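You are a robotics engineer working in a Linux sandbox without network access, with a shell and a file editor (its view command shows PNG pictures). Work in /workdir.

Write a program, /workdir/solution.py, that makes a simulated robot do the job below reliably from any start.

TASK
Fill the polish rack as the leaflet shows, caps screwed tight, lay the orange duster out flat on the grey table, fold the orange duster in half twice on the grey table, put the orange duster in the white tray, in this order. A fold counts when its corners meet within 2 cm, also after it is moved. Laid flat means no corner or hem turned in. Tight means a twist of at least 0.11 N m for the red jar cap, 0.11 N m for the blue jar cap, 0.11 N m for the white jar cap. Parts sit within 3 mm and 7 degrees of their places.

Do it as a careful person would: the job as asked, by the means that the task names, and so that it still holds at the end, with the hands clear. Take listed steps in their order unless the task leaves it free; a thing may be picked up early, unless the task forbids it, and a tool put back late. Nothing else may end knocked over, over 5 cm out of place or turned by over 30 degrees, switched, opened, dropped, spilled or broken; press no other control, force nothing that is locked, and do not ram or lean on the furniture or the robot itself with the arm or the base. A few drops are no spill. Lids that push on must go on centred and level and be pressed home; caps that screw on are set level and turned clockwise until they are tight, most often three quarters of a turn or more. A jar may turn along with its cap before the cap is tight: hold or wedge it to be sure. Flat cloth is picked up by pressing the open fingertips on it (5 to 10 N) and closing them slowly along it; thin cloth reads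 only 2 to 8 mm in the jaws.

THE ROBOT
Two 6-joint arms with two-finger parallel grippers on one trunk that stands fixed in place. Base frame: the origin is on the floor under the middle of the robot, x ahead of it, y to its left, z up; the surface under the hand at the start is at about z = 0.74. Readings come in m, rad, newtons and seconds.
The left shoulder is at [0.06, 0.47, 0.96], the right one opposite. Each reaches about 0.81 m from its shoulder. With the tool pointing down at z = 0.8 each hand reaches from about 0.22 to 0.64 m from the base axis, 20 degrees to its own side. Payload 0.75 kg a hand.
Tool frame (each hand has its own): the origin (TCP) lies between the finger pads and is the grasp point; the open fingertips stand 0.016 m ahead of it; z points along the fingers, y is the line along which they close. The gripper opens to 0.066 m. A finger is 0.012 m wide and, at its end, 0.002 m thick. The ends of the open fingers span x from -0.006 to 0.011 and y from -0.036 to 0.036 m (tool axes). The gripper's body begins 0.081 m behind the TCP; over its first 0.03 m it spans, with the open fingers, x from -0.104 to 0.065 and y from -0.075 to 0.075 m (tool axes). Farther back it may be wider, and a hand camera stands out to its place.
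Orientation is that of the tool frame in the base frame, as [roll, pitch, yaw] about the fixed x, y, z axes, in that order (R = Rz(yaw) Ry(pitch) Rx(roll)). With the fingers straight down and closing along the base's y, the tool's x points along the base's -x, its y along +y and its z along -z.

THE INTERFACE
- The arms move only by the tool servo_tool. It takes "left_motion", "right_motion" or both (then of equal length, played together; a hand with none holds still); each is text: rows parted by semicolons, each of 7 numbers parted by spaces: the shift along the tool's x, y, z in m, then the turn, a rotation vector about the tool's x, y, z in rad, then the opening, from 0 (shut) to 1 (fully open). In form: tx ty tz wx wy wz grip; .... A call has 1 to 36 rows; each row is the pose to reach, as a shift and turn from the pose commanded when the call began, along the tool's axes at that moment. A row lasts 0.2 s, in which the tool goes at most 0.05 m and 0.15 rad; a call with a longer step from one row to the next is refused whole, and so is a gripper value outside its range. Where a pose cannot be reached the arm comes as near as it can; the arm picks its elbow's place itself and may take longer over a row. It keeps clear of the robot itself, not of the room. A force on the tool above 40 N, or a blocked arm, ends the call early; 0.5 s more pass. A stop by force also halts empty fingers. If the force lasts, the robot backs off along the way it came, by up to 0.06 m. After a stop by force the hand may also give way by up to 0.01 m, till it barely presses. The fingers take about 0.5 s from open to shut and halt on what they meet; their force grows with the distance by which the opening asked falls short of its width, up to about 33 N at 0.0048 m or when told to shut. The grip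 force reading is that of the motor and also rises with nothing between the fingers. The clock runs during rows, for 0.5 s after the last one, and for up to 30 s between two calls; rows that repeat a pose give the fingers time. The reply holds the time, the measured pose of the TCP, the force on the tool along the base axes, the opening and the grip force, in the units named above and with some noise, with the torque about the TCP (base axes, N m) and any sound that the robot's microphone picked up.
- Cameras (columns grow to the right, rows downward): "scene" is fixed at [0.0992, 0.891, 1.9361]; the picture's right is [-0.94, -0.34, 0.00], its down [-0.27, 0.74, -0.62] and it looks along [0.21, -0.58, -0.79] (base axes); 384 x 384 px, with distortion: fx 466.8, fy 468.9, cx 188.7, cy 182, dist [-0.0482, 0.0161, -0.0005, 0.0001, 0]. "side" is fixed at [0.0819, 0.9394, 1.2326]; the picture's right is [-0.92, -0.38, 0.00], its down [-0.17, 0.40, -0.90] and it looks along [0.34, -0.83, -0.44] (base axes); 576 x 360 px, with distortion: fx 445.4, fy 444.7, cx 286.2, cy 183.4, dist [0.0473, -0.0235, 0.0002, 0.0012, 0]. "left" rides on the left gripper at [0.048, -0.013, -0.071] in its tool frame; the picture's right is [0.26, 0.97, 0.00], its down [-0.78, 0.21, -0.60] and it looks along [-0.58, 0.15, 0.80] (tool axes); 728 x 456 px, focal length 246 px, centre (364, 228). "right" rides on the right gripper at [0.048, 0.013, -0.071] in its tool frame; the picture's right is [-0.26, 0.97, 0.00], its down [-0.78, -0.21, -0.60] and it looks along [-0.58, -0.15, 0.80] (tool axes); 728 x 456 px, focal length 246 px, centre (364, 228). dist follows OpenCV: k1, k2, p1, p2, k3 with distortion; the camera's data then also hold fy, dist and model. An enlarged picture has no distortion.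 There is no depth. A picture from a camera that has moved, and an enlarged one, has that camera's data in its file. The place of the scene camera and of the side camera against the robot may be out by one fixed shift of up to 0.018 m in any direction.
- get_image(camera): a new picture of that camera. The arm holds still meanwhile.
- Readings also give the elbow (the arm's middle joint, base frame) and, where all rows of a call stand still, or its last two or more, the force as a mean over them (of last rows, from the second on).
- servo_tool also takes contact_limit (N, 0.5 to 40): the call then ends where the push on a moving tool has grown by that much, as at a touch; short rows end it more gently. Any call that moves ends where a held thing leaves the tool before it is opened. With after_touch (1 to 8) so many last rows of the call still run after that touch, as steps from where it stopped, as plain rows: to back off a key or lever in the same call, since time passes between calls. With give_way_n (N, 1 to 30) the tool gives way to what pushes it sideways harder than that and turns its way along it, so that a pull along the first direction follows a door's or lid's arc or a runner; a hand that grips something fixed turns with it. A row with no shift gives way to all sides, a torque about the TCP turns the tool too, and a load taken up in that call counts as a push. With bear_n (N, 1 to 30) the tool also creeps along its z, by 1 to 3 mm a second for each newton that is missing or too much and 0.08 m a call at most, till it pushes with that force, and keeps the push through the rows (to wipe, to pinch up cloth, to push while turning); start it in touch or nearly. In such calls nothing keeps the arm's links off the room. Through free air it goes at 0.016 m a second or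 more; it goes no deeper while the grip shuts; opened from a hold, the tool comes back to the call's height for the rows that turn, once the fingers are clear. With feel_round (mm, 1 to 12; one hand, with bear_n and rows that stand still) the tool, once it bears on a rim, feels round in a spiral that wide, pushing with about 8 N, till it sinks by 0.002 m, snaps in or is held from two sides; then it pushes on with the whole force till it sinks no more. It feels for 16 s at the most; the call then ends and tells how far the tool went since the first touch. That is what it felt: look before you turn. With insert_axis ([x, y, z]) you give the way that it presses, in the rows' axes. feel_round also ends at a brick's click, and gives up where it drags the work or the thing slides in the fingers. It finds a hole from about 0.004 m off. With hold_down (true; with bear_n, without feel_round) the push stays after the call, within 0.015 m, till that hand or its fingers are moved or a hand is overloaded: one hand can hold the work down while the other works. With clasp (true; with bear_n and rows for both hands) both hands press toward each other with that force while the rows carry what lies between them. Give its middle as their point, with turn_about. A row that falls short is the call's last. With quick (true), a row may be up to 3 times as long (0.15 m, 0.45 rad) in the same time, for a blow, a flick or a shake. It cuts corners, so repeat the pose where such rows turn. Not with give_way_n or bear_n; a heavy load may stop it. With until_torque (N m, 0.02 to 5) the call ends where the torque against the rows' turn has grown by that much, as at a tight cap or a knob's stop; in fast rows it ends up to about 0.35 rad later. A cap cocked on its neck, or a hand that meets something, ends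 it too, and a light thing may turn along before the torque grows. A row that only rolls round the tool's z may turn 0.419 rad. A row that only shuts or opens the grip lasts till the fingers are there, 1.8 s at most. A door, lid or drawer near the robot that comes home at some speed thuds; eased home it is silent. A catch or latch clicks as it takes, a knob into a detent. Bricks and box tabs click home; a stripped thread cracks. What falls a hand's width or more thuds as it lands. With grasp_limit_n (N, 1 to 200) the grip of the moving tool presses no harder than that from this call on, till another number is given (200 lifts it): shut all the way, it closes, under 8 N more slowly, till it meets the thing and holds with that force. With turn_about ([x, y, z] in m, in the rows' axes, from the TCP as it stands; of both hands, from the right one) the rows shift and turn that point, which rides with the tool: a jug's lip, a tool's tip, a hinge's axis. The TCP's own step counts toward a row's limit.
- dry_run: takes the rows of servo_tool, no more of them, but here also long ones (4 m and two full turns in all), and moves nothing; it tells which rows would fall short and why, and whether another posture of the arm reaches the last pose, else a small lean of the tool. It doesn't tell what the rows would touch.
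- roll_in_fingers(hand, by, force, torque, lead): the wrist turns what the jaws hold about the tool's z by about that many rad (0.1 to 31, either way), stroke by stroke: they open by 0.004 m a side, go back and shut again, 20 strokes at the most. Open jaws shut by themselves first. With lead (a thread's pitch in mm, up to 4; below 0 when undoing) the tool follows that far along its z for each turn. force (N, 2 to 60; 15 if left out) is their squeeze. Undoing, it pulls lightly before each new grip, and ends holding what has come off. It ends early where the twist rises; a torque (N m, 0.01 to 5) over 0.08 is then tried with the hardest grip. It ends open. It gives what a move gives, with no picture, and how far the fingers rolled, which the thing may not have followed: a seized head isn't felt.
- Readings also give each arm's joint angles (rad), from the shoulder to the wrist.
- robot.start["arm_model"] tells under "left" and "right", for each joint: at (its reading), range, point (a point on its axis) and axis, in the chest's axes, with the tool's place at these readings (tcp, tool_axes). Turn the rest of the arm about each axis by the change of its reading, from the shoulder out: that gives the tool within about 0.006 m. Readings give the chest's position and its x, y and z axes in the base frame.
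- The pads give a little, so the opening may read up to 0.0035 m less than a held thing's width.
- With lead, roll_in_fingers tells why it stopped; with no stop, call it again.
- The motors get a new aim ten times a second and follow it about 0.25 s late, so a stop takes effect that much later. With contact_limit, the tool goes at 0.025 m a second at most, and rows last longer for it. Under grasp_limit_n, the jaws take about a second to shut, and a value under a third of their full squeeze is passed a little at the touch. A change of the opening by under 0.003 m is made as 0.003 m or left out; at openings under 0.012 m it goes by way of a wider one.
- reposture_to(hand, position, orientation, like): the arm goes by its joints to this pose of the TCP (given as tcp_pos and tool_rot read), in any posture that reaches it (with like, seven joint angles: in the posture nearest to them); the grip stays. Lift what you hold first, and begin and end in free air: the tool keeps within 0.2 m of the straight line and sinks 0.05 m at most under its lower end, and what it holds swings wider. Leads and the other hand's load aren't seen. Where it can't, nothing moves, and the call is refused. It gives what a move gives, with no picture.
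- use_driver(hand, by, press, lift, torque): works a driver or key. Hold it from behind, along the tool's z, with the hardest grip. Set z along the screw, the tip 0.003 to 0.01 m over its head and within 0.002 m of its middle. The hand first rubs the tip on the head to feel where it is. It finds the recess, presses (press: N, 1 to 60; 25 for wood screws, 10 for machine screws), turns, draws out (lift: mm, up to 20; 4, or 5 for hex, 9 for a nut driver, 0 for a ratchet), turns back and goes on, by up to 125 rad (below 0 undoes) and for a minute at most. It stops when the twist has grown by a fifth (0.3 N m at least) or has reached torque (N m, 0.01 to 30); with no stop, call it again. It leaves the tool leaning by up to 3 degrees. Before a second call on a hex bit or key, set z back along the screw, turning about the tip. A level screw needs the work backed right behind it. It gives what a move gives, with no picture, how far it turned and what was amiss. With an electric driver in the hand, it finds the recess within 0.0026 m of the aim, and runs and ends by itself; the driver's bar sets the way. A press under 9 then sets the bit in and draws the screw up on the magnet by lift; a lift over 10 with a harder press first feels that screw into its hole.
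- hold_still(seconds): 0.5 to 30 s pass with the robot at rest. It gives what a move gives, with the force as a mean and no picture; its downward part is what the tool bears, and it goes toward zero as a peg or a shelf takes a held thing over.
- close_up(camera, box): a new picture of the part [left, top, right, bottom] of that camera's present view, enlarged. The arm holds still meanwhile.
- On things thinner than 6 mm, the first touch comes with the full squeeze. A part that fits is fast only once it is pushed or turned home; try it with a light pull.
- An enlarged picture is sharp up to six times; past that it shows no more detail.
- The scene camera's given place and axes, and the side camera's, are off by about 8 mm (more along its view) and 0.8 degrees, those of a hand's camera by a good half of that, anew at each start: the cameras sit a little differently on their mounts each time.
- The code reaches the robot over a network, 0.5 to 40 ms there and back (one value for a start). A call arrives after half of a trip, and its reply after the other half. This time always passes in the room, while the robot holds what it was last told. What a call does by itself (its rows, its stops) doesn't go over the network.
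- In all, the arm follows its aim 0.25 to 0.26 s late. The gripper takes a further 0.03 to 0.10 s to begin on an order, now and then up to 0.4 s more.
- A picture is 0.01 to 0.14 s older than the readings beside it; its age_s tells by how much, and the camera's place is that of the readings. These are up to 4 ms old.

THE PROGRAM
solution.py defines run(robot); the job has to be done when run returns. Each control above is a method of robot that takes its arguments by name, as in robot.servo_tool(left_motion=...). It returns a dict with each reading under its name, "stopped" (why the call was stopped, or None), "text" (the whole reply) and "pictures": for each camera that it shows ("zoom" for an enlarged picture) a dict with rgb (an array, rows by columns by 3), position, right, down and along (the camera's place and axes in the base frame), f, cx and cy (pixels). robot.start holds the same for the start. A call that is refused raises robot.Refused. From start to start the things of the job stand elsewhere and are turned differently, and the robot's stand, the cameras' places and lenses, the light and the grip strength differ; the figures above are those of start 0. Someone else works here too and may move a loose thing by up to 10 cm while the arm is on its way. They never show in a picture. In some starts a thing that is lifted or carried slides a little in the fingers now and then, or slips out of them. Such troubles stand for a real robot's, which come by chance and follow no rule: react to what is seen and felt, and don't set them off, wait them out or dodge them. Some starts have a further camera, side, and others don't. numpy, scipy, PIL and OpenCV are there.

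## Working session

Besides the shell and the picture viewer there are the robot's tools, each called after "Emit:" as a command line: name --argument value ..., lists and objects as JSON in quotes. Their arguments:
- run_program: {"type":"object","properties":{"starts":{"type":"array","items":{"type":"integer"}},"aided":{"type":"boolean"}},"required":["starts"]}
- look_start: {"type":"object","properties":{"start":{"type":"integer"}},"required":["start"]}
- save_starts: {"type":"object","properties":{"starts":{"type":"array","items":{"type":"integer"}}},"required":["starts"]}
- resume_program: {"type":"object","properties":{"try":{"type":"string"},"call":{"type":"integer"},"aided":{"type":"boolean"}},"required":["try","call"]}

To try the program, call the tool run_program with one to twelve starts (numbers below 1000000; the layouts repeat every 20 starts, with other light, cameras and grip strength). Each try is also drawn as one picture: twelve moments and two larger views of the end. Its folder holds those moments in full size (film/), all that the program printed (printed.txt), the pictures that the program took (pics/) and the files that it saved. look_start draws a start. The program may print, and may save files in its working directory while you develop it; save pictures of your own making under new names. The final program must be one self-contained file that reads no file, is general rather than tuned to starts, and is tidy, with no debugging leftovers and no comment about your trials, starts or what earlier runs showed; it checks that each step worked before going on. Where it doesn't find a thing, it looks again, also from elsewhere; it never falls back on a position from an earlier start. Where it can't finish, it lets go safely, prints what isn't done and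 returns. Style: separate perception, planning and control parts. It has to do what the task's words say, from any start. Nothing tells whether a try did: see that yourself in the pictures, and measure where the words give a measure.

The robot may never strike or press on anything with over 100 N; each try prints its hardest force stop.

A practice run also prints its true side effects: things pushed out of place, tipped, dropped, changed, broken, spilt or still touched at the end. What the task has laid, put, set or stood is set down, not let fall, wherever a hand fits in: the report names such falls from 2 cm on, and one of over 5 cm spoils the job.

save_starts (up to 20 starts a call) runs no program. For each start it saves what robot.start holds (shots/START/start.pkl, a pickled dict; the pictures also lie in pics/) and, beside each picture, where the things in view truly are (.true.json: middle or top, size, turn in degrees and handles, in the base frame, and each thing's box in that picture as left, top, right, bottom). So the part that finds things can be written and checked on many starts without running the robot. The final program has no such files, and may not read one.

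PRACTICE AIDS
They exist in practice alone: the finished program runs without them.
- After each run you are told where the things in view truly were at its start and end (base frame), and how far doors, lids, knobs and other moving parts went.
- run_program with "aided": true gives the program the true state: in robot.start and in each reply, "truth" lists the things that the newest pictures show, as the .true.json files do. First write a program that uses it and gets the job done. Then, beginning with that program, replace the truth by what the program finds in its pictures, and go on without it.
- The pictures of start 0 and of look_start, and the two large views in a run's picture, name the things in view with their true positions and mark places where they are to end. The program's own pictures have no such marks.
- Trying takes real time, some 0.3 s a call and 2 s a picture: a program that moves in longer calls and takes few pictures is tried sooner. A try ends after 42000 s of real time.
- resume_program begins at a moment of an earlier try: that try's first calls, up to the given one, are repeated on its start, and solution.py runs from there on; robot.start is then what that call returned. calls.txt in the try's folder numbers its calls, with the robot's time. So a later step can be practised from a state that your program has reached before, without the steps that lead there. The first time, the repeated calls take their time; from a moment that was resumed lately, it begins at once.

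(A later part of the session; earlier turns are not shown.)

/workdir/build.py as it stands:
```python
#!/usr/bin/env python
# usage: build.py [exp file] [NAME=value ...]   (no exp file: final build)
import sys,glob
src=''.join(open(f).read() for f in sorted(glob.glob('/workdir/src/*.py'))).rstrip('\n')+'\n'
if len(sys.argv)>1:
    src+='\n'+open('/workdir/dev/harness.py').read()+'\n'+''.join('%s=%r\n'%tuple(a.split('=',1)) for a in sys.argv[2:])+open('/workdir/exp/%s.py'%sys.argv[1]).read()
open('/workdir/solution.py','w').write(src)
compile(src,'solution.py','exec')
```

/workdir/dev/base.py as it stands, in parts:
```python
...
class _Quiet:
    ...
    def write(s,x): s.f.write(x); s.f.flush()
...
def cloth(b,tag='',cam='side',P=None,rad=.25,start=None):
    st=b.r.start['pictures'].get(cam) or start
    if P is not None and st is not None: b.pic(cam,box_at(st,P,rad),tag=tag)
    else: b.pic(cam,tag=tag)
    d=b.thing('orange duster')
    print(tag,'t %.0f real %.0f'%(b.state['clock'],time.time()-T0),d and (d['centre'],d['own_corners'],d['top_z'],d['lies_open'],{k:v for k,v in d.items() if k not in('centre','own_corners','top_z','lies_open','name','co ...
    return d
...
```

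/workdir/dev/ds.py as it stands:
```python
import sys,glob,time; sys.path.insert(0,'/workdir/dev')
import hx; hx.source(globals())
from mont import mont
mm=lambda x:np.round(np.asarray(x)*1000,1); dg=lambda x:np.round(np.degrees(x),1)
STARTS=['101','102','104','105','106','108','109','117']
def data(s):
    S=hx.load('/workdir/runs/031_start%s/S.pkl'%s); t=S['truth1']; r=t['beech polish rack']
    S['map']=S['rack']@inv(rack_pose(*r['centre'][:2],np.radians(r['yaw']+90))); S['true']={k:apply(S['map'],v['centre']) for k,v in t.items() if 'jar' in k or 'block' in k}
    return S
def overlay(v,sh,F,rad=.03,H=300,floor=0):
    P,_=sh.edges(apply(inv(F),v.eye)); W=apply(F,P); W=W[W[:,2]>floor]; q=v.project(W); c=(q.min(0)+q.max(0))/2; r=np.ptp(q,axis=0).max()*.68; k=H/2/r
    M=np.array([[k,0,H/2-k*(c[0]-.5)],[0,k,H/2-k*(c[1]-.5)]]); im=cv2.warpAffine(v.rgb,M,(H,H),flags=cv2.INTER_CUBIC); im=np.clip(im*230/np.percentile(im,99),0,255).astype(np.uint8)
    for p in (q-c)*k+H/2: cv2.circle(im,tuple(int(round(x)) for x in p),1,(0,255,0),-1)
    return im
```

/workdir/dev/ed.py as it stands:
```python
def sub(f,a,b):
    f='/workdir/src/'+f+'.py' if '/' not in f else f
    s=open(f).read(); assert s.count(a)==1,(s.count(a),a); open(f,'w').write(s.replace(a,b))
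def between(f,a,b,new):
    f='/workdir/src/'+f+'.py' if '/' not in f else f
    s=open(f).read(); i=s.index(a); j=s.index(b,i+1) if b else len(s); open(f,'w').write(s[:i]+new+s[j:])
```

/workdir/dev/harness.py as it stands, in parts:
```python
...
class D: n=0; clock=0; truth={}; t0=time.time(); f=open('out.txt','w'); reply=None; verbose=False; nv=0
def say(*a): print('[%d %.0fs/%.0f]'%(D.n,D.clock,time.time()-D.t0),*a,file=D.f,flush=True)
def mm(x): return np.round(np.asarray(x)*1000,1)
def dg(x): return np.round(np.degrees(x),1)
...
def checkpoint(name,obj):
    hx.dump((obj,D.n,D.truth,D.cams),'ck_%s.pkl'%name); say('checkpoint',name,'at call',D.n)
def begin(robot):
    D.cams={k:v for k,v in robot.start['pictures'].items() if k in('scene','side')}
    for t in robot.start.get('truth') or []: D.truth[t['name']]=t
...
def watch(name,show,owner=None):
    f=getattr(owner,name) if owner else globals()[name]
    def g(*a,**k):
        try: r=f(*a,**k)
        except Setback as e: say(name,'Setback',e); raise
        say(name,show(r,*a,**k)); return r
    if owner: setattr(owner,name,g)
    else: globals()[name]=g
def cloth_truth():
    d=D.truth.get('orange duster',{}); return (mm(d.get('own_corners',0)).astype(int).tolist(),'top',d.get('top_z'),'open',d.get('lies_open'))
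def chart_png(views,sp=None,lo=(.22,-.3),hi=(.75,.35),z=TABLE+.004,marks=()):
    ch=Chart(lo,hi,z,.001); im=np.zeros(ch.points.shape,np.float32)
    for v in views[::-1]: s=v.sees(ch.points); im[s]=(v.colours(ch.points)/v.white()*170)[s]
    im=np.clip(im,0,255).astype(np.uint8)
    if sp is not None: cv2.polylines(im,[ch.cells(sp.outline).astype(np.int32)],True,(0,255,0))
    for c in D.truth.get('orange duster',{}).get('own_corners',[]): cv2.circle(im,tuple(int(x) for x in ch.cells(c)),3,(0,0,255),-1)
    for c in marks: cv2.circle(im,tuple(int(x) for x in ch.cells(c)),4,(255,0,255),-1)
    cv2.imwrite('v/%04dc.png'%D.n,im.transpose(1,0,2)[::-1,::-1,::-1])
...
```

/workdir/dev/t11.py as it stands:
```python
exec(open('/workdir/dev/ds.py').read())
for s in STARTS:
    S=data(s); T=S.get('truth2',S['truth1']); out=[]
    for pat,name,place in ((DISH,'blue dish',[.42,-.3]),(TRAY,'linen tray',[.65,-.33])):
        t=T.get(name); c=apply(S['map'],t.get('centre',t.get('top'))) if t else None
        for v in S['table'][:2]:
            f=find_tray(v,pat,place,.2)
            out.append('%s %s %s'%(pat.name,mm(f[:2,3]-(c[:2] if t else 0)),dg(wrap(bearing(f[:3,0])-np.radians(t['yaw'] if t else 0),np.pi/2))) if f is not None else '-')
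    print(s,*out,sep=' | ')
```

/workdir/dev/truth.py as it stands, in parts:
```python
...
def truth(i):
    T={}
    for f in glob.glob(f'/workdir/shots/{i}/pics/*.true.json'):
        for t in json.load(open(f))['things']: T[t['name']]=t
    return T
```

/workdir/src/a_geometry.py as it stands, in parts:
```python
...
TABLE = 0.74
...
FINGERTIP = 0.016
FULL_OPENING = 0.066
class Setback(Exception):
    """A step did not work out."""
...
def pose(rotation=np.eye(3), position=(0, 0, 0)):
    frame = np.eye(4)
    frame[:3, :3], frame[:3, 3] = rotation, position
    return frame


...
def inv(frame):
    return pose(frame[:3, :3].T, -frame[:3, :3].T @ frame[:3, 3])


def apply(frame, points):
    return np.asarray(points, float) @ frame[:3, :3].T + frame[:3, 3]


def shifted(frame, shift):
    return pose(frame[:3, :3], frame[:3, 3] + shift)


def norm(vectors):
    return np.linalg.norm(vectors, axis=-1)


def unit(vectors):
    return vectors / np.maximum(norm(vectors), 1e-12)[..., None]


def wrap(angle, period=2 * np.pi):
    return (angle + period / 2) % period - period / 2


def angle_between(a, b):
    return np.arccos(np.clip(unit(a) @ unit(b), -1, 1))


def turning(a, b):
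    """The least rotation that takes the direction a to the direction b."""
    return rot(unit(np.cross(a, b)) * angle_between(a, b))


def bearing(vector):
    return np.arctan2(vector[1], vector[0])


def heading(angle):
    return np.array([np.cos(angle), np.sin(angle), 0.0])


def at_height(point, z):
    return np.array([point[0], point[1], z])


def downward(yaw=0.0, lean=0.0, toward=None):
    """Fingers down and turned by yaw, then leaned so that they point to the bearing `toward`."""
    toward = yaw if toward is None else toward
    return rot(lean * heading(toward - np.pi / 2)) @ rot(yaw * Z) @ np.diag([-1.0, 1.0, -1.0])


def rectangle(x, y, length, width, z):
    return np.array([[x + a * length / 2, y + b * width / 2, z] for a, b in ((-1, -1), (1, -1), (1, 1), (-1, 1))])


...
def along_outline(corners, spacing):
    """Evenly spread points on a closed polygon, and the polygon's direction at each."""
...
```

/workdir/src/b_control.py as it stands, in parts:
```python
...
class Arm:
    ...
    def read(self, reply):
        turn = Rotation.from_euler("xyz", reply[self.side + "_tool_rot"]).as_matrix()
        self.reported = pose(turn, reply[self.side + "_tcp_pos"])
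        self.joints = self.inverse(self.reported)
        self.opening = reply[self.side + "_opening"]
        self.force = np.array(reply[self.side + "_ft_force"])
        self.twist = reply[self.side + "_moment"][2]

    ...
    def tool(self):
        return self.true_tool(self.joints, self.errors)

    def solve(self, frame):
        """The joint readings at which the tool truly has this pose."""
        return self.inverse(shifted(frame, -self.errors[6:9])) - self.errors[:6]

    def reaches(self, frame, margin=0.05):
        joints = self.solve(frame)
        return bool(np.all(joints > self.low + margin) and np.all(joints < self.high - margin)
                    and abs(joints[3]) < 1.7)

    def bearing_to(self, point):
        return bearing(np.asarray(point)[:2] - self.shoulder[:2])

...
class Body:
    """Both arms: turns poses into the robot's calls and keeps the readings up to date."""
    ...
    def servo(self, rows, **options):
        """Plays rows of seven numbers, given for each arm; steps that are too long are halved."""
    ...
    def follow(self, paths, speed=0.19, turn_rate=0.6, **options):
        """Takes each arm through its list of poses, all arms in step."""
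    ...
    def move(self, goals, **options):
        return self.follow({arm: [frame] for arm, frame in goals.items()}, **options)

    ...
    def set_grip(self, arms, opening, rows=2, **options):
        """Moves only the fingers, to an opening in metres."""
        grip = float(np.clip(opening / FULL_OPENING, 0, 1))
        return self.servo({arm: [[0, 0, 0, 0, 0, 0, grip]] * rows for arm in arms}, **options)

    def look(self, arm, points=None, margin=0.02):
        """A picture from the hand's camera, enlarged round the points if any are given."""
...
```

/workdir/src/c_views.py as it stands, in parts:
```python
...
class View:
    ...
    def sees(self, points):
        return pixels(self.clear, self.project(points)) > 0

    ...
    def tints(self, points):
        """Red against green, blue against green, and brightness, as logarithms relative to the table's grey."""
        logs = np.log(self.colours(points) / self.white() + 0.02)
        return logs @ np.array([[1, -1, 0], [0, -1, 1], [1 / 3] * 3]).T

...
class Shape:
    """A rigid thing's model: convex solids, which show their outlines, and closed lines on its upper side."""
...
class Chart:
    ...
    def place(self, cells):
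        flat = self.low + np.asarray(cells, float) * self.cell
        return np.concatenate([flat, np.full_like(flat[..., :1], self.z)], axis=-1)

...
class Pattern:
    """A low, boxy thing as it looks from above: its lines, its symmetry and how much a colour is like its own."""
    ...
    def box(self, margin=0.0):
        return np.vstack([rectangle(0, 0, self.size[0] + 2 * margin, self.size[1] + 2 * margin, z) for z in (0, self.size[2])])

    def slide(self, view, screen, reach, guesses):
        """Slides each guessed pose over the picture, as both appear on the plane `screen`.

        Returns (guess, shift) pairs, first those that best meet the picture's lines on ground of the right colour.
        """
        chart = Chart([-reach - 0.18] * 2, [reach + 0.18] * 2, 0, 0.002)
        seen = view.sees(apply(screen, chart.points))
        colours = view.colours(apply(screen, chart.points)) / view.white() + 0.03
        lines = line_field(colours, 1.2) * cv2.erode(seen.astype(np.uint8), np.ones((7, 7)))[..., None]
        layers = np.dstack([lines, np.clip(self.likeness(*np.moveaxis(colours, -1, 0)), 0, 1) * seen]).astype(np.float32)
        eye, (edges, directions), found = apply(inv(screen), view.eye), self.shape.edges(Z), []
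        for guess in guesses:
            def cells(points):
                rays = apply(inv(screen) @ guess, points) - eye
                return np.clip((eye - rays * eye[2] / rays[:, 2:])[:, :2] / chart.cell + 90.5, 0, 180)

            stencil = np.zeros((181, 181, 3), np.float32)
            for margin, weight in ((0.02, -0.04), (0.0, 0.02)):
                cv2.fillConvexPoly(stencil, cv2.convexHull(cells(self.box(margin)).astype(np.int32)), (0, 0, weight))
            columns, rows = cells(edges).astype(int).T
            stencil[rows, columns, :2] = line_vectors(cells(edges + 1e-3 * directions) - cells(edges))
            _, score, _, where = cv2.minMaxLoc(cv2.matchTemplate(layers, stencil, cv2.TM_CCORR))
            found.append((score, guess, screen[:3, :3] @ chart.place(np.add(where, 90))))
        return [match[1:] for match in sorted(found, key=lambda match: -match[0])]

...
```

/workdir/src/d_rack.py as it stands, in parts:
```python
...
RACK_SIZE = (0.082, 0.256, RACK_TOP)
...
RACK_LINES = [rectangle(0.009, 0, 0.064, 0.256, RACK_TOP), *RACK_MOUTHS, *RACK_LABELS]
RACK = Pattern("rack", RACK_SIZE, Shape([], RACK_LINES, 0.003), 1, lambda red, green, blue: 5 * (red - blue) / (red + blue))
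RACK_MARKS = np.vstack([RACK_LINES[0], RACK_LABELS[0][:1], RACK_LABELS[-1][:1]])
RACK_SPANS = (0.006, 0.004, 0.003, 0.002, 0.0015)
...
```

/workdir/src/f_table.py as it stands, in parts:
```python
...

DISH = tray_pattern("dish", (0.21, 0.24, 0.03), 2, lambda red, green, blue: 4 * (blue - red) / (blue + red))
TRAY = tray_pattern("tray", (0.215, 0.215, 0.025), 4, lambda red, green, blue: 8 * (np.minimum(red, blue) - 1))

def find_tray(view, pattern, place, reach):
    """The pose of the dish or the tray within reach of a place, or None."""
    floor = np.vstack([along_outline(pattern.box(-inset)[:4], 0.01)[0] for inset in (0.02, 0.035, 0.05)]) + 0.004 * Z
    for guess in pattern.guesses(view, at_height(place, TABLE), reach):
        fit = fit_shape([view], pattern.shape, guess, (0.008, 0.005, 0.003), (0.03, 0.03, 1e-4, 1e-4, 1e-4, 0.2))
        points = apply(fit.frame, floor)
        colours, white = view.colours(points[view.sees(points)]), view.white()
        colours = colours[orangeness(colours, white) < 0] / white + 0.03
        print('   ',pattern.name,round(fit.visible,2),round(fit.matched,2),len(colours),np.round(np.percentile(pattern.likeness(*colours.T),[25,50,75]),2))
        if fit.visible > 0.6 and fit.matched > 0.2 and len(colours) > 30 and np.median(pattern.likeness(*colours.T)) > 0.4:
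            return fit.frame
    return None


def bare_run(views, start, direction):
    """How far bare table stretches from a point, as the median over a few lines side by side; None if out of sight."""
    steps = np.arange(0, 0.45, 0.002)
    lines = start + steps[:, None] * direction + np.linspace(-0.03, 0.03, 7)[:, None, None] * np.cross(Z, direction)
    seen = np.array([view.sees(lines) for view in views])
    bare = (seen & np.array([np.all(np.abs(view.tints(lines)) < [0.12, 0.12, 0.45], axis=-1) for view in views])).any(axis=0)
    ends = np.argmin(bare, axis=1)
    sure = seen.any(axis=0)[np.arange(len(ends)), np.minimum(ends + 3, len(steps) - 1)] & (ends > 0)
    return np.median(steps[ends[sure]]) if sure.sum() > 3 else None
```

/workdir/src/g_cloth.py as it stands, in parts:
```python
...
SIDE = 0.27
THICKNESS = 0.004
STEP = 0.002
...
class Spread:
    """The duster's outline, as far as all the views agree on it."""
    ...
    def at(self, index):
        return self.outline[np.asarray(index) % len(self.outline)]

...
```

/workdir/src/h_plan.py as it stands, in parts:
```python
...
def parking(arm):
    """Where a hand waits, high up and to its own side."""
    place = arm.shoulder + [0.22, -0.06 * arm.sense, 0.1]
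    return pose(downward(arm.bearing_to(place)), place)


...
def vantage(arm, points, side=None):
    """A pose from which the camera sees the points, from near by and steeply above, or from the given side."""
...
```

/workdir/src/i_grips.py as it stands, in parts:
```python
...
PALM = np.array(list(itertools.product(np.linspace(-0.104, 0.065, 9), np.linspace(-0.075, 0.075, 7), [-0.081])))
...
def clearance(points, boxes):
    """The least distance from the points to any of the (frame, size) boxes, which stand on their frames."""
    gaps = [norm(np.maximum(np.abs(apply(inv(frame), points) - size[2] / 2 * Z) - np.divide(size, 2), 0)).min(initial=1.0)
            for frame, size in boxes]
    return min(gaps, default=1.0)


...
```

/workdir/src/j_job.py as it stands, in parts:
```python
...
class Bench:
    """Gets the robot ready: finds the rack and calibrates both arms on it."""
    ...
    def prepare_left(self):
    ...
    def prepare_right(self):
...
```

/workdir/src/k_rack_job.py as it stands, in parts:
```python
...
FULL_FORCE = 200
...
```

```bash
cd /workdir && cat > /tmp/e.py <<'E'
exec(open('dev/ed.py').read())
s=open('src/f_table.py').read()
s=''.join(l for l in s.splitlines(True) if "print('   '" not in l)
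s=s.replace('lambda red, green, blue: 4 * (blue - red) / (blue + red))','lambda red, green, blue: np.clip(4 * (blue - red) / (blue + red), 0, 1))')
s=s.replace('lambda red, green, blue: 8 * (np.minimum(red, blue) - 1))','lambda red, green, blue: np.clip(6 * (np.minimum(red, blue) - 1), -0.5, 1))')
a=s.index('def bare_run(')
s=s[:a]+'''def bare_run(view, start, direction):
    """How far bare table stretches from a point, as the median over some lines side by side; None if out of sight."""
    steps = np.arange(0, 0.45, 0.002)
    lines = start + steps[:, None] * direction + np.linspace(-0.04, 0.04, 9)[:, None, None] * np.cross(Z, direction)
    seen = view.sees(lines)
    ends = np.argmin(seen & np.all(np.abs(view.tints(lines)) < [0.12, 0.12, 0.45], axis=-1), axis=1)
    sure = seen[np.arange(len(ends)), np.minimum(ends + 3, len(steps) - 1)] & (ends > 0)
    return np.median(steps[ends[sure]]) if sure.sum() > 3 else None


'''
open('src/f_table.py','w').write(s)
sub('c_views','np.clip(self.likeness(*np.moveaxis(colours, -1, 0)), 0, 1) * seen','self.likeness(*np.moveaxis(colours, -1, 0)) * seen')
sub('d_rack','''RACK = Pattern("rack", RACK_SIZE, Shape([], RACK_LINES, 0.003), 1, lambda red, green, blue: 5 * (red - blue) / (red + blue))''',
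'''RACK = Pattern("rack", RACK_SIZE, Shape([], RACK_LINES, 0.003), 1,
               lambda red, green, blue: np.clip(5 * (red - blue) / (red + blue), 0, 1))''')
s=open('src/g_cloth.py').read().rstrip('\n')+'\n'
s+='''
    def corners(self):
        """The far left, far right, near left and near right corners of a squarish outline."""
        ahead = heading(wrap(np.radians(cv2.minAreaRect(self.outline[:, :2].astype(np.float32))[2]), np.pi / 2))
        return self.outline[[np.argmax(self.outline @ (a * ahead + b * np.cross(Z, ahead))) for a in (1, -1) for b in (1, -1)]]

    def is_rectangle(self, depth, width, tolerance):
        far_left, far_right, near_left, near_right = self.corners()
        spans = [far_left - near_left, far_right - near_right, far_left - far_right, near_left - near_right,
                 far_left - near_right, far_right - near_left]
        wanted = np.repeat([depth, width, np.hypot(depth, width)], 2)
        return not len(self.unseen) and np.all(np.abs(norm(spans) - wanted) < tolerance) and self.area > 0.94 * depth * width

    def corner_near(self, point, within):
        """The sharp corner that shows nearest to a point, or None."""
        indices, likeness = self.tips()
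        corners = [corner for corner in self.at(indices[likeness > 0.3])
                   if norm(self.unseen - corner).min(initial=1) > 0.008 and norm((corner - point)[:2]) < within]
        return min(corners, key=lambda corner: norm(corner - point), default=None)

    def hems(self):
        """Stretches of the outline that may be hems, the likeliest first.

        Each is given as its merit, the corner where it starts, its signed length in steps, and whether it ends in a corner.
        """
        (indices, likeness), found = self.tips(), []
        for k, sense in itertools.product(range(len(indices)), (1, -1)):
            for passed in range(1, len(indices)):
                other = (k + sense * passed) % len(indices)
                steps = sense * (indices[other] - indices[k]) % len(self.outline)
                if sense > 0 and 0.19 < steps * STEP < 0.31 and norm(self.at(indices[k]) - self.at(indices[other])) > 0.13:
                    found.append((likeness[k] * likeness[other] * 0.8 ** (passed - 1), indices[k], steps, True))
            for steps in range(20, 132, 2):
                stretch = self.at(indices[k] + sense * np.arange(steps + 1)) - self.at(indices[k])
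                if norm(np.cross(stretch, unit(stretch[-1]))).max() > 0.008:
                    break
            if steps * STEP > 0.12:
                found.append((0.6 * likeness[k] * steps * STEP / SIDE, indices[k], sense * (steps - 4), False))
        return sorted(found, key=lambda hem: -hem[0])


'''
open('src/g_cloth.py','w').write(s)

open('src/i_hands.py','w').write('''# The hand as boxes in the tool's frame: the gripper's body, the wrist, the fingers' roots and their ends.
HAND = np.array([[[-0.104, -0.085, -0.14], [0.065, 0.085, -0.081]], [[-0.06, -0.04, -0.24], [0.05, 0.04, -0.14]],
                 [[-0.016, -0.055, -0.081], [0.016, 0.055, -0.03]], [[-0.008, -0.035, -0.03], [0.008, 0.035, 0.016]]])
HAND_SKIN = np.array([low + (high - low) * [a, b, c] for low, high in HAND for a in np.linspace(0, 1, 5)
                      for b in np.linspace(0, 1, 5) for c in (0, 1) if {0, 1} & {a, b}])
LEANS = np.array(sorted(([a, b, 0] for a in np.arange(-15, 16) * 0.08 for b in np.arange(-15, 16) * 0.08), key=norm))
UPRIGHT = np.zeros(3)


def tip_of(frame):
    return apply(frame, FINGERTIP * Z)


def yaw_of(frame):
    return bearing(-turning(frame[:3, 2], -Z) @ frame[:3, 0])


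def lean_of(frame):
    """A level vector that points the way the fingers lean and is as long as the lean's angle."""
    return unit(frame[:3, 2] * [1, 1, 0]) * angle_between(frame[:3, 2], -Z)


def at_tip(tip, yaw, lean):
    turn = downward(yaw, norm(lean), bearing(lean))
    return pose(turn, tip - FINGERTIP * turn[:, 2])


def hand_gap(a, b):
    """The least distance between two hands."""
    points = np.vstack([apply(inv(a) @ b, HAND_SKIN), apply(inv(b) @ a, HAND_SKIN)])[:, None]
    return norm(np.maximum(np.maximum(HAND[:, 0] - points, points - HAND[:, 1]), 0)).min()


def usable(arm, frame, boxes):
    """Whether a pose is in reach, with the wrist well bent and the gripper's body clear of the table and the boxes."""
    if not (arm.reaches(frame, 0.08) and arm.solve(frame)[4] > 0.35):
        return False
    body = apply(frame, np.vstack([PALM, HAND_SKIN[HAND_SKIN[:, 2] < -0.02]]))
    return body[:, 2].min() > TABLE + 0.004 and clearance(body, boxes) > 0.008


def stances(arm, tip, yaw, lean, boxes, count=40):
    """The usable poses with the fingertips at a point that lean most nearly as wished, each with a cost."""
    frames = ((extra @ extra, at_tip(tip, yaw, lean + extra)) for extra in LEANS if norm(lean + extra) < 1.2)
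    found = list(itertools.islice((option for option in frames if usable(arm, option[1], boxes)), count))
    if not found:
        raise Setback(f"the {arm.side} hand cannot reach {np.round(tip, 2)}")
    return found


def pinch_stances(arm, tip, closing, slack, boxes, turn=0.0, tilt=0.0):
    """Poses for a pinch whose jaws close along a direction, give or take `slack`, each with a cost.

    The wrist keeps room for a later `turn`. With a `tilt`, the fingers point that much along the direction.
    """
    found = []
    for stray, half in itertools.product(np.unique(np.linspace(-slack, slack, 7)), (-np.pi / 2, np.pi / 2)):
        yaw = bearing(closing) + stray + half
        roll = wrap(yaw - arm.bearing_to(tip))
        for lean in np.arange(-0.6, 0.95, 0.1) if max(abs(roll), abs(roll + turn)) < 2.4 else []:
            frame = at_tip(tip, yaw, lean * heading(yaw) + tilt * heading(bearing(closing) + stray))
            if usable(arm, frame, boxes) and arm.reaches(shifted(frame, 0.06 * Z)):
                found.append((stray ** 2 + 0.5 * lean ** 2 + 0.05 * (abs(roll) + abs(roll + turn)), frame))
    if not found:
        raise Setback(f"the {arm.side} hand cannot pinch at {np.round(tip, 2)}")
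    return found


def cheapest(options):
    """From each arm's (cost, pose) options, the cheapest choice in which the hands keep apart; also gives its cost."""
    for choice in sorted(itertools.product(*options.values()), key=lambda choice: sum(cost for cost, _ in choice)):
        frames = [frame for _, frame in choice]
        if len(frames) == 1 or hand_gap(*frames) > 0.022:
            return dict(zip(options, frames)), sum(cost for cost, _ in choice)
    raise Setback("the hands would be in each other's way")


def plan_hem_pinch(arms, spread, boxes):
    """Chooses a hem of the crumpled duster and a pinch near each of its ends.

    Returns the hands' poses, the length of hem between them and how far left of the hem's middle they hold it.
    """
    plans = []
    for merit, start, steps, whole in spread.hems()[:4]:
        ends = [start + 11 * np.sign(steps), start + steps - 11 * np.sign(steps)]
        for order in (ends, ends[::-1]):
            tips = [at_height(spread.at(end) + 0.004 * spread.inward(end), TABLE + 0.003) for end in order]
            turn = wrap(np.pi / 2 - bearing(tips[0] - tips[1]))
            if abs(turn) > 2.0:
                continue
            try:
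                frames, cost = cheapest({arm: pinch_stances(arm, tip, spread.inward(end), 0.8, boxes, turn)
                                         for arm, tip, end in zip(arms, tips, order)})
            except Setback:
                continue
            length = max(norm(tips[0] - tips[1]), 0.22 * whole)
            offset = (SIDE - 0.044 - length) / 2 * (1 if order is ends else -1)
            plans.append((merit * np.exp(-0.25 * cost - 0.05 * abs(turn)), frames, length, offset))
    return max(plans, key=lambda plan: plan[0], default=[0])[1:]


''')

open('src/l_cloth_job.py','w').write('''ROOM = 0.36
DISH_FLOOR = TABLE + 0.004


class DusterWork:
    """Lays the duster out flat between the mat and the dish, folds it twice and puts it in the tray."""

    def __init__(self, bench):
        self.bench, self.body = bench, bench.body
        self.left, self.right = self.arms = bench.body.arms
        self.dish = self.dish_home = self.tray = self.front = None

    def boxes(self):
        placed = [(self.bench.rack, (*RACK_SIZE[:2], 0.07)), (self.dish, DISH.size), (self.tray, TRAY.size)]
        return [box for box in placed if box[0] is not None]

    def zone(self):
        return along_outline(rectangle(self.front[0] + SIDE / 2, self.front[1], 0.32, 0.3, TABLE), 0.05)[0]

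    def view_of(self, arm, points, side=None):
        """A picture of the points from one hand, with the other one out of the way."""
        goals = {arm: vantage(arm, points, side)}
        other = self.left if arm is self.right else self.right
        if min(norm(other.tool[:3, 3] - place) for place in (goals[arm][:3, 3], np.mean(points, axis=0))) < 0.38:
            goals[other] = parking(other)
        self.body.move(goals, grip=1, rest=1)
        return self.body.look(arm)

    def locate(self, pattern, place):
        """Finds the dish or the tray near a place, or else farther off, and measures it from over its middle."""
        for shift in ([0, 0, 0], [0, 0.15, 0], [0, -0.15, 0], [-0.12, 0, 0], [0.1, 0, 0]):
            centre = at_height(place, TABLE) + shift
            frame = find_tray(self.view_of(self.right, centre + pattern.box(0.05)), pattern, centre, 0.22)
            if frame is not None:
                frame = find_tray(self.view_of(self.right, apply(frame, pattern.box(0.015))), pattern, frame[:3, 3], 0.11)
            if frame is not None:
                return frame
        raise Setback(f"the {pattern.name} was not found")

    def free_corner(self):
        """Where the table's near edge meets the line of the mat's right edge."""
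        for side, aside in itertools.product((None, X, -Y), (0.23, 0.3)):
            start = at_height(self.bench.rack[:3, 3], TABLE) - [0.13, aside - 0.04, 0]
            view = self.view_of(self.left, start + rectangle(-0.06, 0.02, 0.24, 0.2, 0), side)
            runs = [bare_run(view, start, direction) for direction in (-X, Y)]
            if None not in runs and 0.05 < runs[0] < 0.3 and runs[1] < aside - 0.04:
                return start + [-runs[0], runs[1], 0]
        raise Setback("the free part of the table was not found")

    def slide_dish(self, y):
        """Hooks the open fingers behind the dish's rim and draws it sideways, stopping short of the tray."""
        for _ in range(3):
            shift = y - self.dish[1, 3]
            rim = along_outline(DISH.box()[:4], 0.01)[0] + 0.01 * Z
            while abs(shift) > 0.012 and clearance(apply(self.dish, rim) + shift * Y, [(self.tray, TRAY.size)]) < 0.004:
                shift -= 0.004 * np.sign(shift)
            if abs(shift) < 0.015:
                return
            way = self.dish[:3, 1] * np.sign(self.dish[1, 1] * shift)
            tip = self.dish[:3, 3] + (DISH.size[1] / 2 - 0.022) * way + 0.016 * Z
            hook = cheapest({self.right: pinch_stances(self.right, tip, np.cross(Z, way), 0, [])})[0][self.right]
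            self.body.move({self.right: shifted(hook, 0.06 * Z)}, grip=0.8)
            self.body.move({self.right: hook}, speed=0.06)
            self.glide({self.right: [(tip + 0.011 * way + shift * Y + lift * Z, yaw_of(hook), lean_of(hook)) for lift in [0]]}, speed=0.05)
            self.withdraw({self.right: -0.3 * way})
            self.dish = self.locate(DISH, self.dish[:3, 3] + shift * Y)

    def make_room(self):
        """Finds the place for the duster, and slides the dish aside if that is too narrow."""
        corner = self.free_corner()
        self.dish = self.dish_home = self.locate(DISH, corner + [0.14, -0.45, 0])
        self.tray = self.locate(TRAY, corner + [0.39, -0.52, 0])
        gap = corner[1] - apply(self.dish, DISH.box())[:, 1].max()
        if gap < ROOM - 0.02:
            self.slide_dish(self.dish[1, 3] + gap - ROOM)
        dish_side = apply(self.dish, DISH.box())[:, 1].max()
        play = max(0, corner[1] - dish_side - ROOM) / 2
        middle = (corner[1] + dish_side) / 2
        self.front = np.array([corner[0] + 0.035, np.clip(0, middle - play, middle + play), TABLE])

    def survey(self, points=None, z=TABLE + THICKNESS):
        """The duster's outline, from views of both hands, until all of it has been seen."""
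        points, views = self.zone() if points is None else points, []
        for arm in [self.right, self.left] * 3:
            if norm((np.mean(points, axis=0) - arm.shoulder)[:2]) < 0.78:
                views.append(self.view_of(arm, points))
            spread = Spread(views, z) if views else None
            if spread is None or spread.area < 0.1 * SIDE ** 2:
                points = along_outline(rectangle(self.front[0] + 0.2, 0.25 * -arm.sense * -1, 0.4, 0.5, TABLE), 0.06)[0]
            elif len(views) > 1 and not len(spread.unseen):
                return spread
            else:
                points = np.vstack([spread.unseen[::3], spread.outline[::100 if len(spread.unseen) else 20]])
        if spread.area < 0.1 * SIDE ** 2:
            raise Setback("the duster was not found")
        return spread

    def glide(self, ways, **options):
        """Takes the fingertips through waypoints, each a point with a yaw and the lean that is wished there."""
        paths = {arm: [] for arm in ways}
        for waypoints in zip(*ways.values()):
            options_now = {arm: stances(arm, *waypoint, self.boxes(), 40 if len(ways) > 1 else 1)
                           for arm, waypoint in zip(ways, waypoints)}
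            for arm, frame in cheapest(options_now)[0].items():
                paths[arm].append(frame)
        if self.body.follow(paths, **options):
            raise Setback("a move with the duster was cut short")

    def withdraw(self, aways):
        """Takes the hands up and a little to the side."""
        self.glide({arm: [(tip_of(arm.tool) + step, yaw_of(arm.tool), lean_of(arm.tool))
                          for step in (0.015 * away + 0.02 * Z, 0.025 * away + 0.08 * Z)] for arm, away in aways.items()}, speed=0.12)

    def hover(self, goals):
        others = {arm: parking(arm) for arm in self.arms if arm not in goals}
        self.body.move({arm: shifted(frame, 0.06 * Z) for arm, frame in goals.items()} | others, grip=1)

    def pinch(self, goals, width, depth, thickest):
        """Presses the open fingertips down and closes them slowly along the cloth."""
        goals = {arm: shifted(frame, (TABLE - apply(frame, [[0, y, FINGERTIP] for y in (-width / 2, width / 2)])[:, 2].min()) * Z)
                 for arm, frame in goals.items()}
        self.body.move({arm: shifted(frame, 0.03 * Z) for arm, frame in goals.items()}, speed=0.1, grip=width / FULL_OPENING)
        self.body.move({arm: shifted(frame, 0.012 * Z) for arm, frame in goals.items()}, speed=0.08)
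        self.body.move({arm: shifted(frame, -depth * Z) for arm, frame in goals.items()}, speed=0.05, rest=1, pressing=True)
        closing = [[0, 0, 0, 0, 0, 0, gap / FULL_OPENING] for gap in [*np.arange(width - 0.008, 0.012, -0.008), 0, 0]]
        if self.body.servo({arm: closing for arm in goals}, grasp_limit_n=FULL_FORCE)["stopped"]:
            self.body.set_grip(list(goals), 0)
        self.check_hold(goals, thickest)

    def check_hold(self, arms, thickest=0.03):
        for arm in arms:
            if not 0.0012 < arm.opening < thickest:
                raise Setback(f"the {arm.side} hand has no good hold of the duster")

    def let_go(self):
        """Lowers what the hands hold onto the table, opens them and lifts them clear."""
        holding = [arm for arm in self.arms if arm.grip == 0 and arm.opening > 0.0012 and tip_of(arm.tool)[2] > TABLE + 0.05]
        if holding:
            self.glide({arm: [(at_height(tip_of(arm.tool), TABLE + 0.045), yaw_of(arm.tool), UPRIGHT)] for arm in holding}, speed=0.1)
        self.body.set_grip(self.arms, 0.045)
        low = [arm for arm in self.arms if tip_of(arm.tool)[2] < TABLE + 0.08]
        if low:
            self.withdraw({arm: UPRIGHT for arm in low})

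    def draw_out(self, spread, depth):
        """Lifts the heap by one hand, off its middle, and lays it down in a long line."""
        outward = spread.outline[np.argmax(norm(spread.outline - spread.centre))] - spread.centre
        tip = at_height(spread.centre + 0.4 * outward, TABLE + depth)
        arm = self.right if tip[1] < self.front[1] + 0.05 else self.left
        goals = cheapest({arm: pinch_stances(arm, tip, np.cross(outward, Z), 0.8, self.boxes())})[0]
        self.hover({arm: shifted(goals[arm], 0.03 * Z)})
        if depth > 0.003:
            self.body.move(goals, speed=0.06, grip=0.7)
            self.body.set_grip([arm], 0, 4, grasp_limit_n=FULL_FORCE)
        else:
            self.pinch(goals, 0.05, 0.004, 0.04)
        yaw = yaw_of(arm.tool)
        self.glide({arm: [(at_height(spread.centre, TABLE + height), yaw, UPRIGHT) for height in (0.2, 0.38)]})
        self.check_hold([arm])
        self.glide({arm: [(self.front + [0.02, 0, 0.36], yaw, UPRIGHT)]}, rest=2)
        self.glide({arm: [(self.front + [0.02 + x, 0, z], yaw, UPRIGHT)
                          for x, z in ((0, 0.3), (0.06, 0.22), (0.13, 0.14), (0.2, 0.07), (0.27, 0.04))]}, speed=0.15)
        self.body.set_grip([arm], 0.035)
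        self.withdraw({arm: UPRIGHT})

    def lay_by_hem(self, goals, length, offset):
        """Lifts the duster by a hem in both hands, lets it hang out, and draws it onto the table toward the robot."""
        self.hover(goals)
        self.pinch(goals, 0.04, 0.006, 0.012)
        tips, yaws = {arm: tip_of(arm.tool) for arm in goals}, {arm: yaw_of(arm.tool) for arm in goals}
        span, middle = tips[self.left] - tips[self.right], sum(tips.values()) / 2
        turn, height = wrap(np.pi / 2 - bearing(span)), 0.29 if abs(offset) < 0.01 else 0.33

        def waypoint(arm, centre, share=1.0):
            gap = norm(span) + min(1, 3 * share) * max(0, length - norm(span))
            return centre - arm.sense * gap / 2 * heading(bearing(span) + share * turn), yaws[arm] + share * turn, UPRIGHT

        end = self.front + [0.015, offset, 0.02]
        top = at_height(end + 0.29 * X, TABLE + height)
        lift = [(middle + (top - middle) * [share ** 2, share ** 2, np.sin(share * np.pi / 2)], share) for share in np.arange(1, 6) / 5]
        self.glide({arm: [waypoint(arm, *step) for step in lift] for arm in goals}, speed=0.15, rest=3)
        self.check_hold(goals)
        draw = [top + (end - top) * [share, share, min(1, share / 0.9)] for share in np.arange(1, 11) / 10]
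        self.glide({arm: [waypoint(arm, centre) for centre in draw] for arm in goals}, speed=0.12)
        self.body.set_grip(self.arms, 0.04)
        self.withdraw({arm: -X for arm in goals})

    def lies_ready(self, spread):
        """Whether the duster lies flat, square to the robot and on its place."""
        far_left, far_right, near_left, near_right = spread.corners()
        return (spread.is_rectangle(SIDE, SIDE, 0.011) and abs(bearing(far_left + far_right - near_left - near_right)) < 0.3
                and np.all(np.abs((near_left + near_right) / 2 - self.front)[:2] < 0.03))

    def spread_out(self):
        spread = Spread([self.view_of(self.right, apply(self.dish, DISH.box(0.03)))], TABLE + 0.035)
        if np.all(np.abs(apply(inv(self.dish), spread.centre)[:2]) < 0.1):
            self.draw_out(spread, 0.022)
        for attempt in range(9):
            spread = self.survey()
            if self.lies_ready(spread):
                return spread
            try:
                plan = plan_hem_pinch(self.arms, spread, self.boxes())
                if plan and attempt % 4 < 3:
                    self.lay_by_hem(*plan)
                else:
                    self.draw_out(spread, 0)
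            except Setback as setback:
                print(f"Trying again, as {setback}.")
                self.let_go()
        raise Setback("the duster would not lie flat")

    def corner_in_view(self, arm, point, within):
        corner = Spread([self.body.look(arm, [point], 0.06)]).corner_near(point, within)
        return point if corner is None else corner

    def fold_once(self, spread, stagger=0.0):
        """Takes the far corners to the near ones, and lays them `stagger` to the left of these."""
        corners = spread.corners()
        centre, sources, targets = corners.mean(axis=0), dict(zip(self.arms, corners[:2])), dict(zip(self.arms, corners[2:]))
        inward = {arm: unit(centre - sources[arm]) for arm in self.arms}
        goals = cheapest({arm: pinch_stances(arm, at_height(sources[arm] + 0.012 * inward[arm], TABLE + 0.002), inward[arm], 0.3,
                                             self.boxes(), -arm.sense * np.pi / 2) for arm in self.arms})[0]
        self.hover(goals)
        self.pinch({arm: shifted(goals[arm], self.corner_in_view(arm, sources[arm], 0.025) - sources[arm]) for arm in goals},
                   0.044, 0.006, 0.006)
        holds = {arm: (tip_of(arm.tool), yaw_of(arm.tool)) for arm in goals}

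        def arc(shares):
            leftward = unit(targets[self.left] - targets[self.right])
            away, ways = np.cross(leftward, Z), {}
            for arm, (tip, yaw) in holds.items():
                end = at_height(targets[arm] + 0.018 * away + (stagger + 0.008 * arm.sense) * leftward, TABLE + 0.014)
                turn = 2 * wrap(bearing(leftward) - yaw, np.pi)
                ways[arm] = [(tip + share * (end - tip) + 0.085 * np.sin(np.pi * share ** 0.75) * Z, yaw + min(1, share / 0.8) * turn,
                              0.4 * share * unit(away + arm.sense * leftward)) for share in shares]
            return ways

        self.glide(arc([0.05, 0.15, 0.3, 0.45, 0.6, 0.7]), speed=0.12)
        self.check_hold(goals)
        for arm in goals:
            targets[arm] = self.corner_in_view(arm, targets[arm] + 0.015 * X, 0.04)
        self.glide(arc([0.8, 0.9]), speed=0.1)
        self.glide(arc([1]), speed=0.06)
        self.body.move({arm: shifted(arm.tool, 0.004 * Z) for arm in goals}, speed=0.02, grip=0.04 / FULL_OPENING, rest=2)
        self.withdraw({arm: unit(targets[arm] - centre) for arm in goals})
        return self.survey(along_outline(rectangle(*((centre + sum(targets.values()) / 2) / 2)[:2], 0.18, 0.3, TABLE), 0.05)[0],
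                           TABLE + 2 * THICKNESS)


''')
E
python /tmp/e.py; sed -i 's/0.25 \* -arm.sense \* -1/0.25 * arm.sense/; s/\[(tip + 0.011 \* way + shift \* Y + lift \* Z, yaw_of(hook), lean_of(hook)) for lift in \[0\]\]/[(tip + 0.011 * way + shift * Y, yaw_of(hook), lean_of(hook))]/' src/l_cloth_job.py
cat > exp/ck.py <<'E'
def start_no():
    import re; return int(re.search(r'start(\d+)',os.getcwd()).group(1))
_print=print
def print(*a,**k): _print(*a,**k) if k else say('PRINT',*a)
def fl(F): return '%s y%.0f'%(mm(F[:2,3]),dg(bearing(F[:3,0])))
def describe(T): return 'yaw %.0f lean %.0f to %.0f'%(dg(yaw_of(T)),dg(norm(lean_of(T))),dg(bearing(T[:3,2])))
def C4(): return np.array(D.truth['orange duster']['own_corners'])
def spans(sp):
    a,b,c,d=sp.corners(); return mm(norm([a-c,b-d,a-b,c-d,a-d,b-c])).astype(int).tolist()
_Spread=Spread.__init__
def _init(s,views,z=TABLE+THICKNESS): _Spread(s,views,z); D.views=views
Spread.__init__=_init
def _sv(sp,w,*a,**k):
    chart_png(D.views,sp,(w.front[0]-.07,w.front[1]-.22),(w.front[0]+.37,w.front[1]+.22)); return len(D.views),'area %.2f'%(sp.area/SIDE**2),'unseen',len(sp.unseen),'spans',spans(sp),'truth',cloth_truth()
watch('survey',_sv,DusterWork)
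watch('locate',lambda r,w,p,q:(p.name,fl(r)),DusterWork)
watch('free_corner',lambda r,w:(mm(r),mm(r-w.bench.rack[:3,3])),DusterWork)
watch('plan_hem_pinch',lambda r,a,sp,b:([(round(float(h[0]),2),mm(sp.at(h[1])[:2]).astype(int).tolist(),int(h[2]*2),h[3]) for h in sp.hems()[:3]],r and [(mm(tip_of(T)[:2]),describe(T)) for T in r[0].values()],r and mm(r[1:])))
_ch=DusterWork.check_hold
def _check(w,arms,*a): say('hold',[(x.side[0],mm(tip_of(x.tool)),float(mm(x.opening)),x.force) for x in arms]); _ch(w,arms,*a)
DusterWork.check_hold=_check
watch('corner_in_view',lambda r,w,a,p,t:(a.side,mm(r-p)),DusterWork)
def pairs1():
    C=C4(); out=[]
    for k in np.argsort(-C[:,1])[[0,3]]:
        o=np.argsort(norm((C-C[k])[:,:2]))[1]; lo,hi=sorted((k,o),key=lambda i:C[i,2]); out.append(mm(C[hi]-C[lo]))
    return out
watch('fold_once',lambda r,w,*a:('FOLD1 top-bottom L,R',pairs1()),DusterWork)
def ready(robot):
    begin(robot); b=Bench(Body(robot)); b.prepare_left(); b.prepare_right(); checkpoint('ready',b); return b
E
cat > exp/c1.py <<'E'
exec(open('/workdir/exp/ck.py').read())
def main(robot):
    w=DusterWork(ready(robot)); w.make_room(); say('front',mm(w.front)); checkpoint('room',w)
    w.sp=w.spread_out(); checkpoint('flat',w)
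    w.sp=w.fold_once(w.sp,[0,.01][start_no()%2]); checkpoint('f1',w)
E
./build.py c1 && python dev/t11.py
```

```text
101 | dish [6.  1.8] 1.9 | - | tray [ 2.7 -0.9] -0.4 | tray [ 9.1 -0.2] 1.9
102 | dish [ 1.2 -0.8] 0.8 | dish [ 1.5 -3.4] 1.1 | tray [-1.1 -1.5] -1.3 | tray [ 0.5 -3.8] 0.0
104 | dish [0.3 0.7] -0.7 | dish [ 3.  -2.9] -1.2 | tray [-3.3 -1. ] -2.1 | tray [-0.6 -2.3] -1.3
105 | dish [ 2.1 -1.1] 1.0 | - | tray [-1.4 -5.9] 0.0 | tray [ 2.3 -2.4] -0.7
106 | dish [ 1.4 -1.2] 0.2 | - | tray [-4.4 -0.6] 1.0 | tray [ 1.5 -2.6] 0.9
108 | dish [  1.3 -11.9] -0.5 | - | tray [ 0.1 -3.8] 0.2 | tray [ 0.4 -4.7] 0.4
109 | dish [ 1.8 -0.1] 0.2 | dish [ 1.3 -0. ] 0.7 | tray [-1.5 -1.9] -1.0 | tray [ 2.  -1.1] 1.9
117 | dish [ 1.3 -0.2] -0.6 | dish [ 4.2 -1.1] -0.0 | tray [-0.4 -1.2] -0.1 | tray [ 0.8 -3.7] 0.2
```

Emit:
run_program --starts '[406,401]' --aided true

```text
start 406: the program ran to its end; ended at 154 s after 75 calls; force stops 0; side effects: wash tub was pushed out of place; picture: runs/044_start406/film.png
truly, at the start (base frame, m): coarse compound jar middle [0.472, 0.376, 0.773], turned 147.0 degrees; fine compound jar middle [0.485, 0.286, 0.773], turned -90.0 degrees; finish compound jar middle [0.472, 0.439, 0.773], turned 147.0 degrees; rough sanding block middle [0.45, 0.193, 0.774], turned -90.0 degrees; smooth sanding block middle [0.45, 0.239, 0.774], turned -90.0 degrees; red jar cap middle [0.415, 0.286, 0.753], turned 90.0 degrees; blue jar cap middle [0.367, 0.413, 0.752], turned 105.0 degrees; white jar cap middle [0.415, 0.348, 0.753], turned 90.0 degrees; orange duster middle [0.406, -0.215, 0.764], its own corners [[0.421, -0.197, 0.747], [0.477, -0.278, 0.75], [0.457, -0.182, 0.789], [0.319, -0.1, 0.782]], 32%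 lying open; grey table top [0.648, -0.005, 0.74], turned -90.0 degrees; linen tray top [0.699, -0.365, 0.744], turned -104.0 degrees; hard rubber board middle [0.51, 0.305, 0.743], turned -90.0 degrees; blue dish middle [0.434, -0.222, 0.755], turned -92.0 degrees; beech polish rack middle [0.58, 0.305, 0.759], turned -90.0 degrees
truly, at the end (base frame, m): coarse compound jar middle [0.472, 0.376, 0.773], turned 147.0 degrees; fine compound jar middle [0.485, 0.286, 0.773], turned -90.0 degrees; finish compound jar middle [0.472, 0.439, 0.773], turned 147.0 degrees; rough sanding block middle [0.45, 0.193, 0.774], turned -90.0 degrees; smooth sanding block middle [0.45, 0.239, 0.774], turned -90.0 degrees; red jar cap middle [0.415, 0.286, 0.753], turned 90.0 degrees; blue jar cap middle [0.367, 0.413, 0.752], turned 105.0 degrees; white jar cap middle [0.415, 0.348, 0.753], turned 90.0 degrees; orange duster middle [0.406, -0.315, 0.762], its own corners [[0.426, -0.298, 0.747], [0.471, -0.386, 0.75], [0.458, -0.283, 0.783], [0.314, -0.203, 0.778]], 32% lying open; grey table top [0.648, -0.005, 0.74], turned -90.0 degrees; linen tray top [0.699, -0.365, 0.744], turned -104.0 degrees; blue dish middle [0.43, -0.324, 0.755], turned -92.0 degrees

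start 401: the program ran to its end; ended at 432 s after 185 calls; force stops 0; side effects: none; picture: runs/044_start401/film.png
truly, at the start (base frame, m): coarse compound jar middle [0.435, 0.398, 0.773], turned -90.0 degrees; fine compound jar middle [0.435, 0.336, 0.773], turned -90.0 degrees; finish compound jar middle [0.373, 0.519, 0.769], turned 89.0 degrees; rough sanding block middle [0.4, 0.243, 0.774], turned -90.0 degrees; smooth sanding block middle [0.4, 0.289, 0.774], turned -90.0 degrees; red jar cap middle [0.365, 0.336, 0.753], turned 90.0 degrees; blue jar cap middle [0.452, 0.461, 0.753], turned -164.0 degrees; white jar cap middle [0.365, 0.398, 0.753], turned 90.0 degrees; orange duster middle [0.371, -0.273, 0.764], its own corners [[0.386, -0.255, 0.747], [0.439, -0.339, 0.75], [0.423, -0.242, 0.789], [0.288, -0.155, 0.782]], 31% lying open; grey table top [0.598, 0.045, 0.74], turned -90.0 degrees; linen tray top [0.649, -0.305, 0.744], turned -82.0 degrees; hard rubber board middle [0.46, 0.355, 0.743], turned -90.0 degrees; beech polish rack middle [0.53, 0.355, 0.759], turned -90.0 degrees; blue dish middle [0.398, -0.282, 0.755], turned -95.0 degrees
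truly, at the end (base frame, m): coarse compound jar middle [0.435, 0.398, 0.773], turned -90.0 degrees; fine compound jar middle [0.435, 0.336, 0.773], turned -90.0 degrees; finish compound jar middle [0.373, 0.519, 0.769], turned 89.0 degrees; rough sanding block middle [0.4, 0.243, 0.774], turned -90.0 degrees; smooth sanding block middle [0.4, 0.289, 0.774], turned -90.0 degrees; red jar cap middle [0.365, 0.336, 0.753], turned 90.0 degrees; blue jar cap middle [0.452, 0.461, 0.753], turned -164.0 degrees; white jar cap middle [0.365, 0.398, 0.753], turned 90.0 degrees; orange duster middle [0.361, 0.035, 0.746], its own corners [[0.297, -0.11, 0.743], [0.288, 0.164, 0.744], [0.305, 0.181, 0.749], [0.303, -0.089, 0.762]], 53% lying open; grey table top [0.598, 0.045, 0.74], turned -90.0 degrees; linen tray top [0.649, -0.305, 0.744], turned -82.0 degrees; hard rubber board middle [0.46, 0.355, 0.743], turned -90.0 degrees; beech polish rack middle [0.53, 0.355, 0.759], turned -90.0 degrees; polish leaflet middle [0.825, 0.045, 0.873], turned -90.0 degrees; blue dish middle [0.398, -0.282, 0.755], turned -95.0 degrees
```

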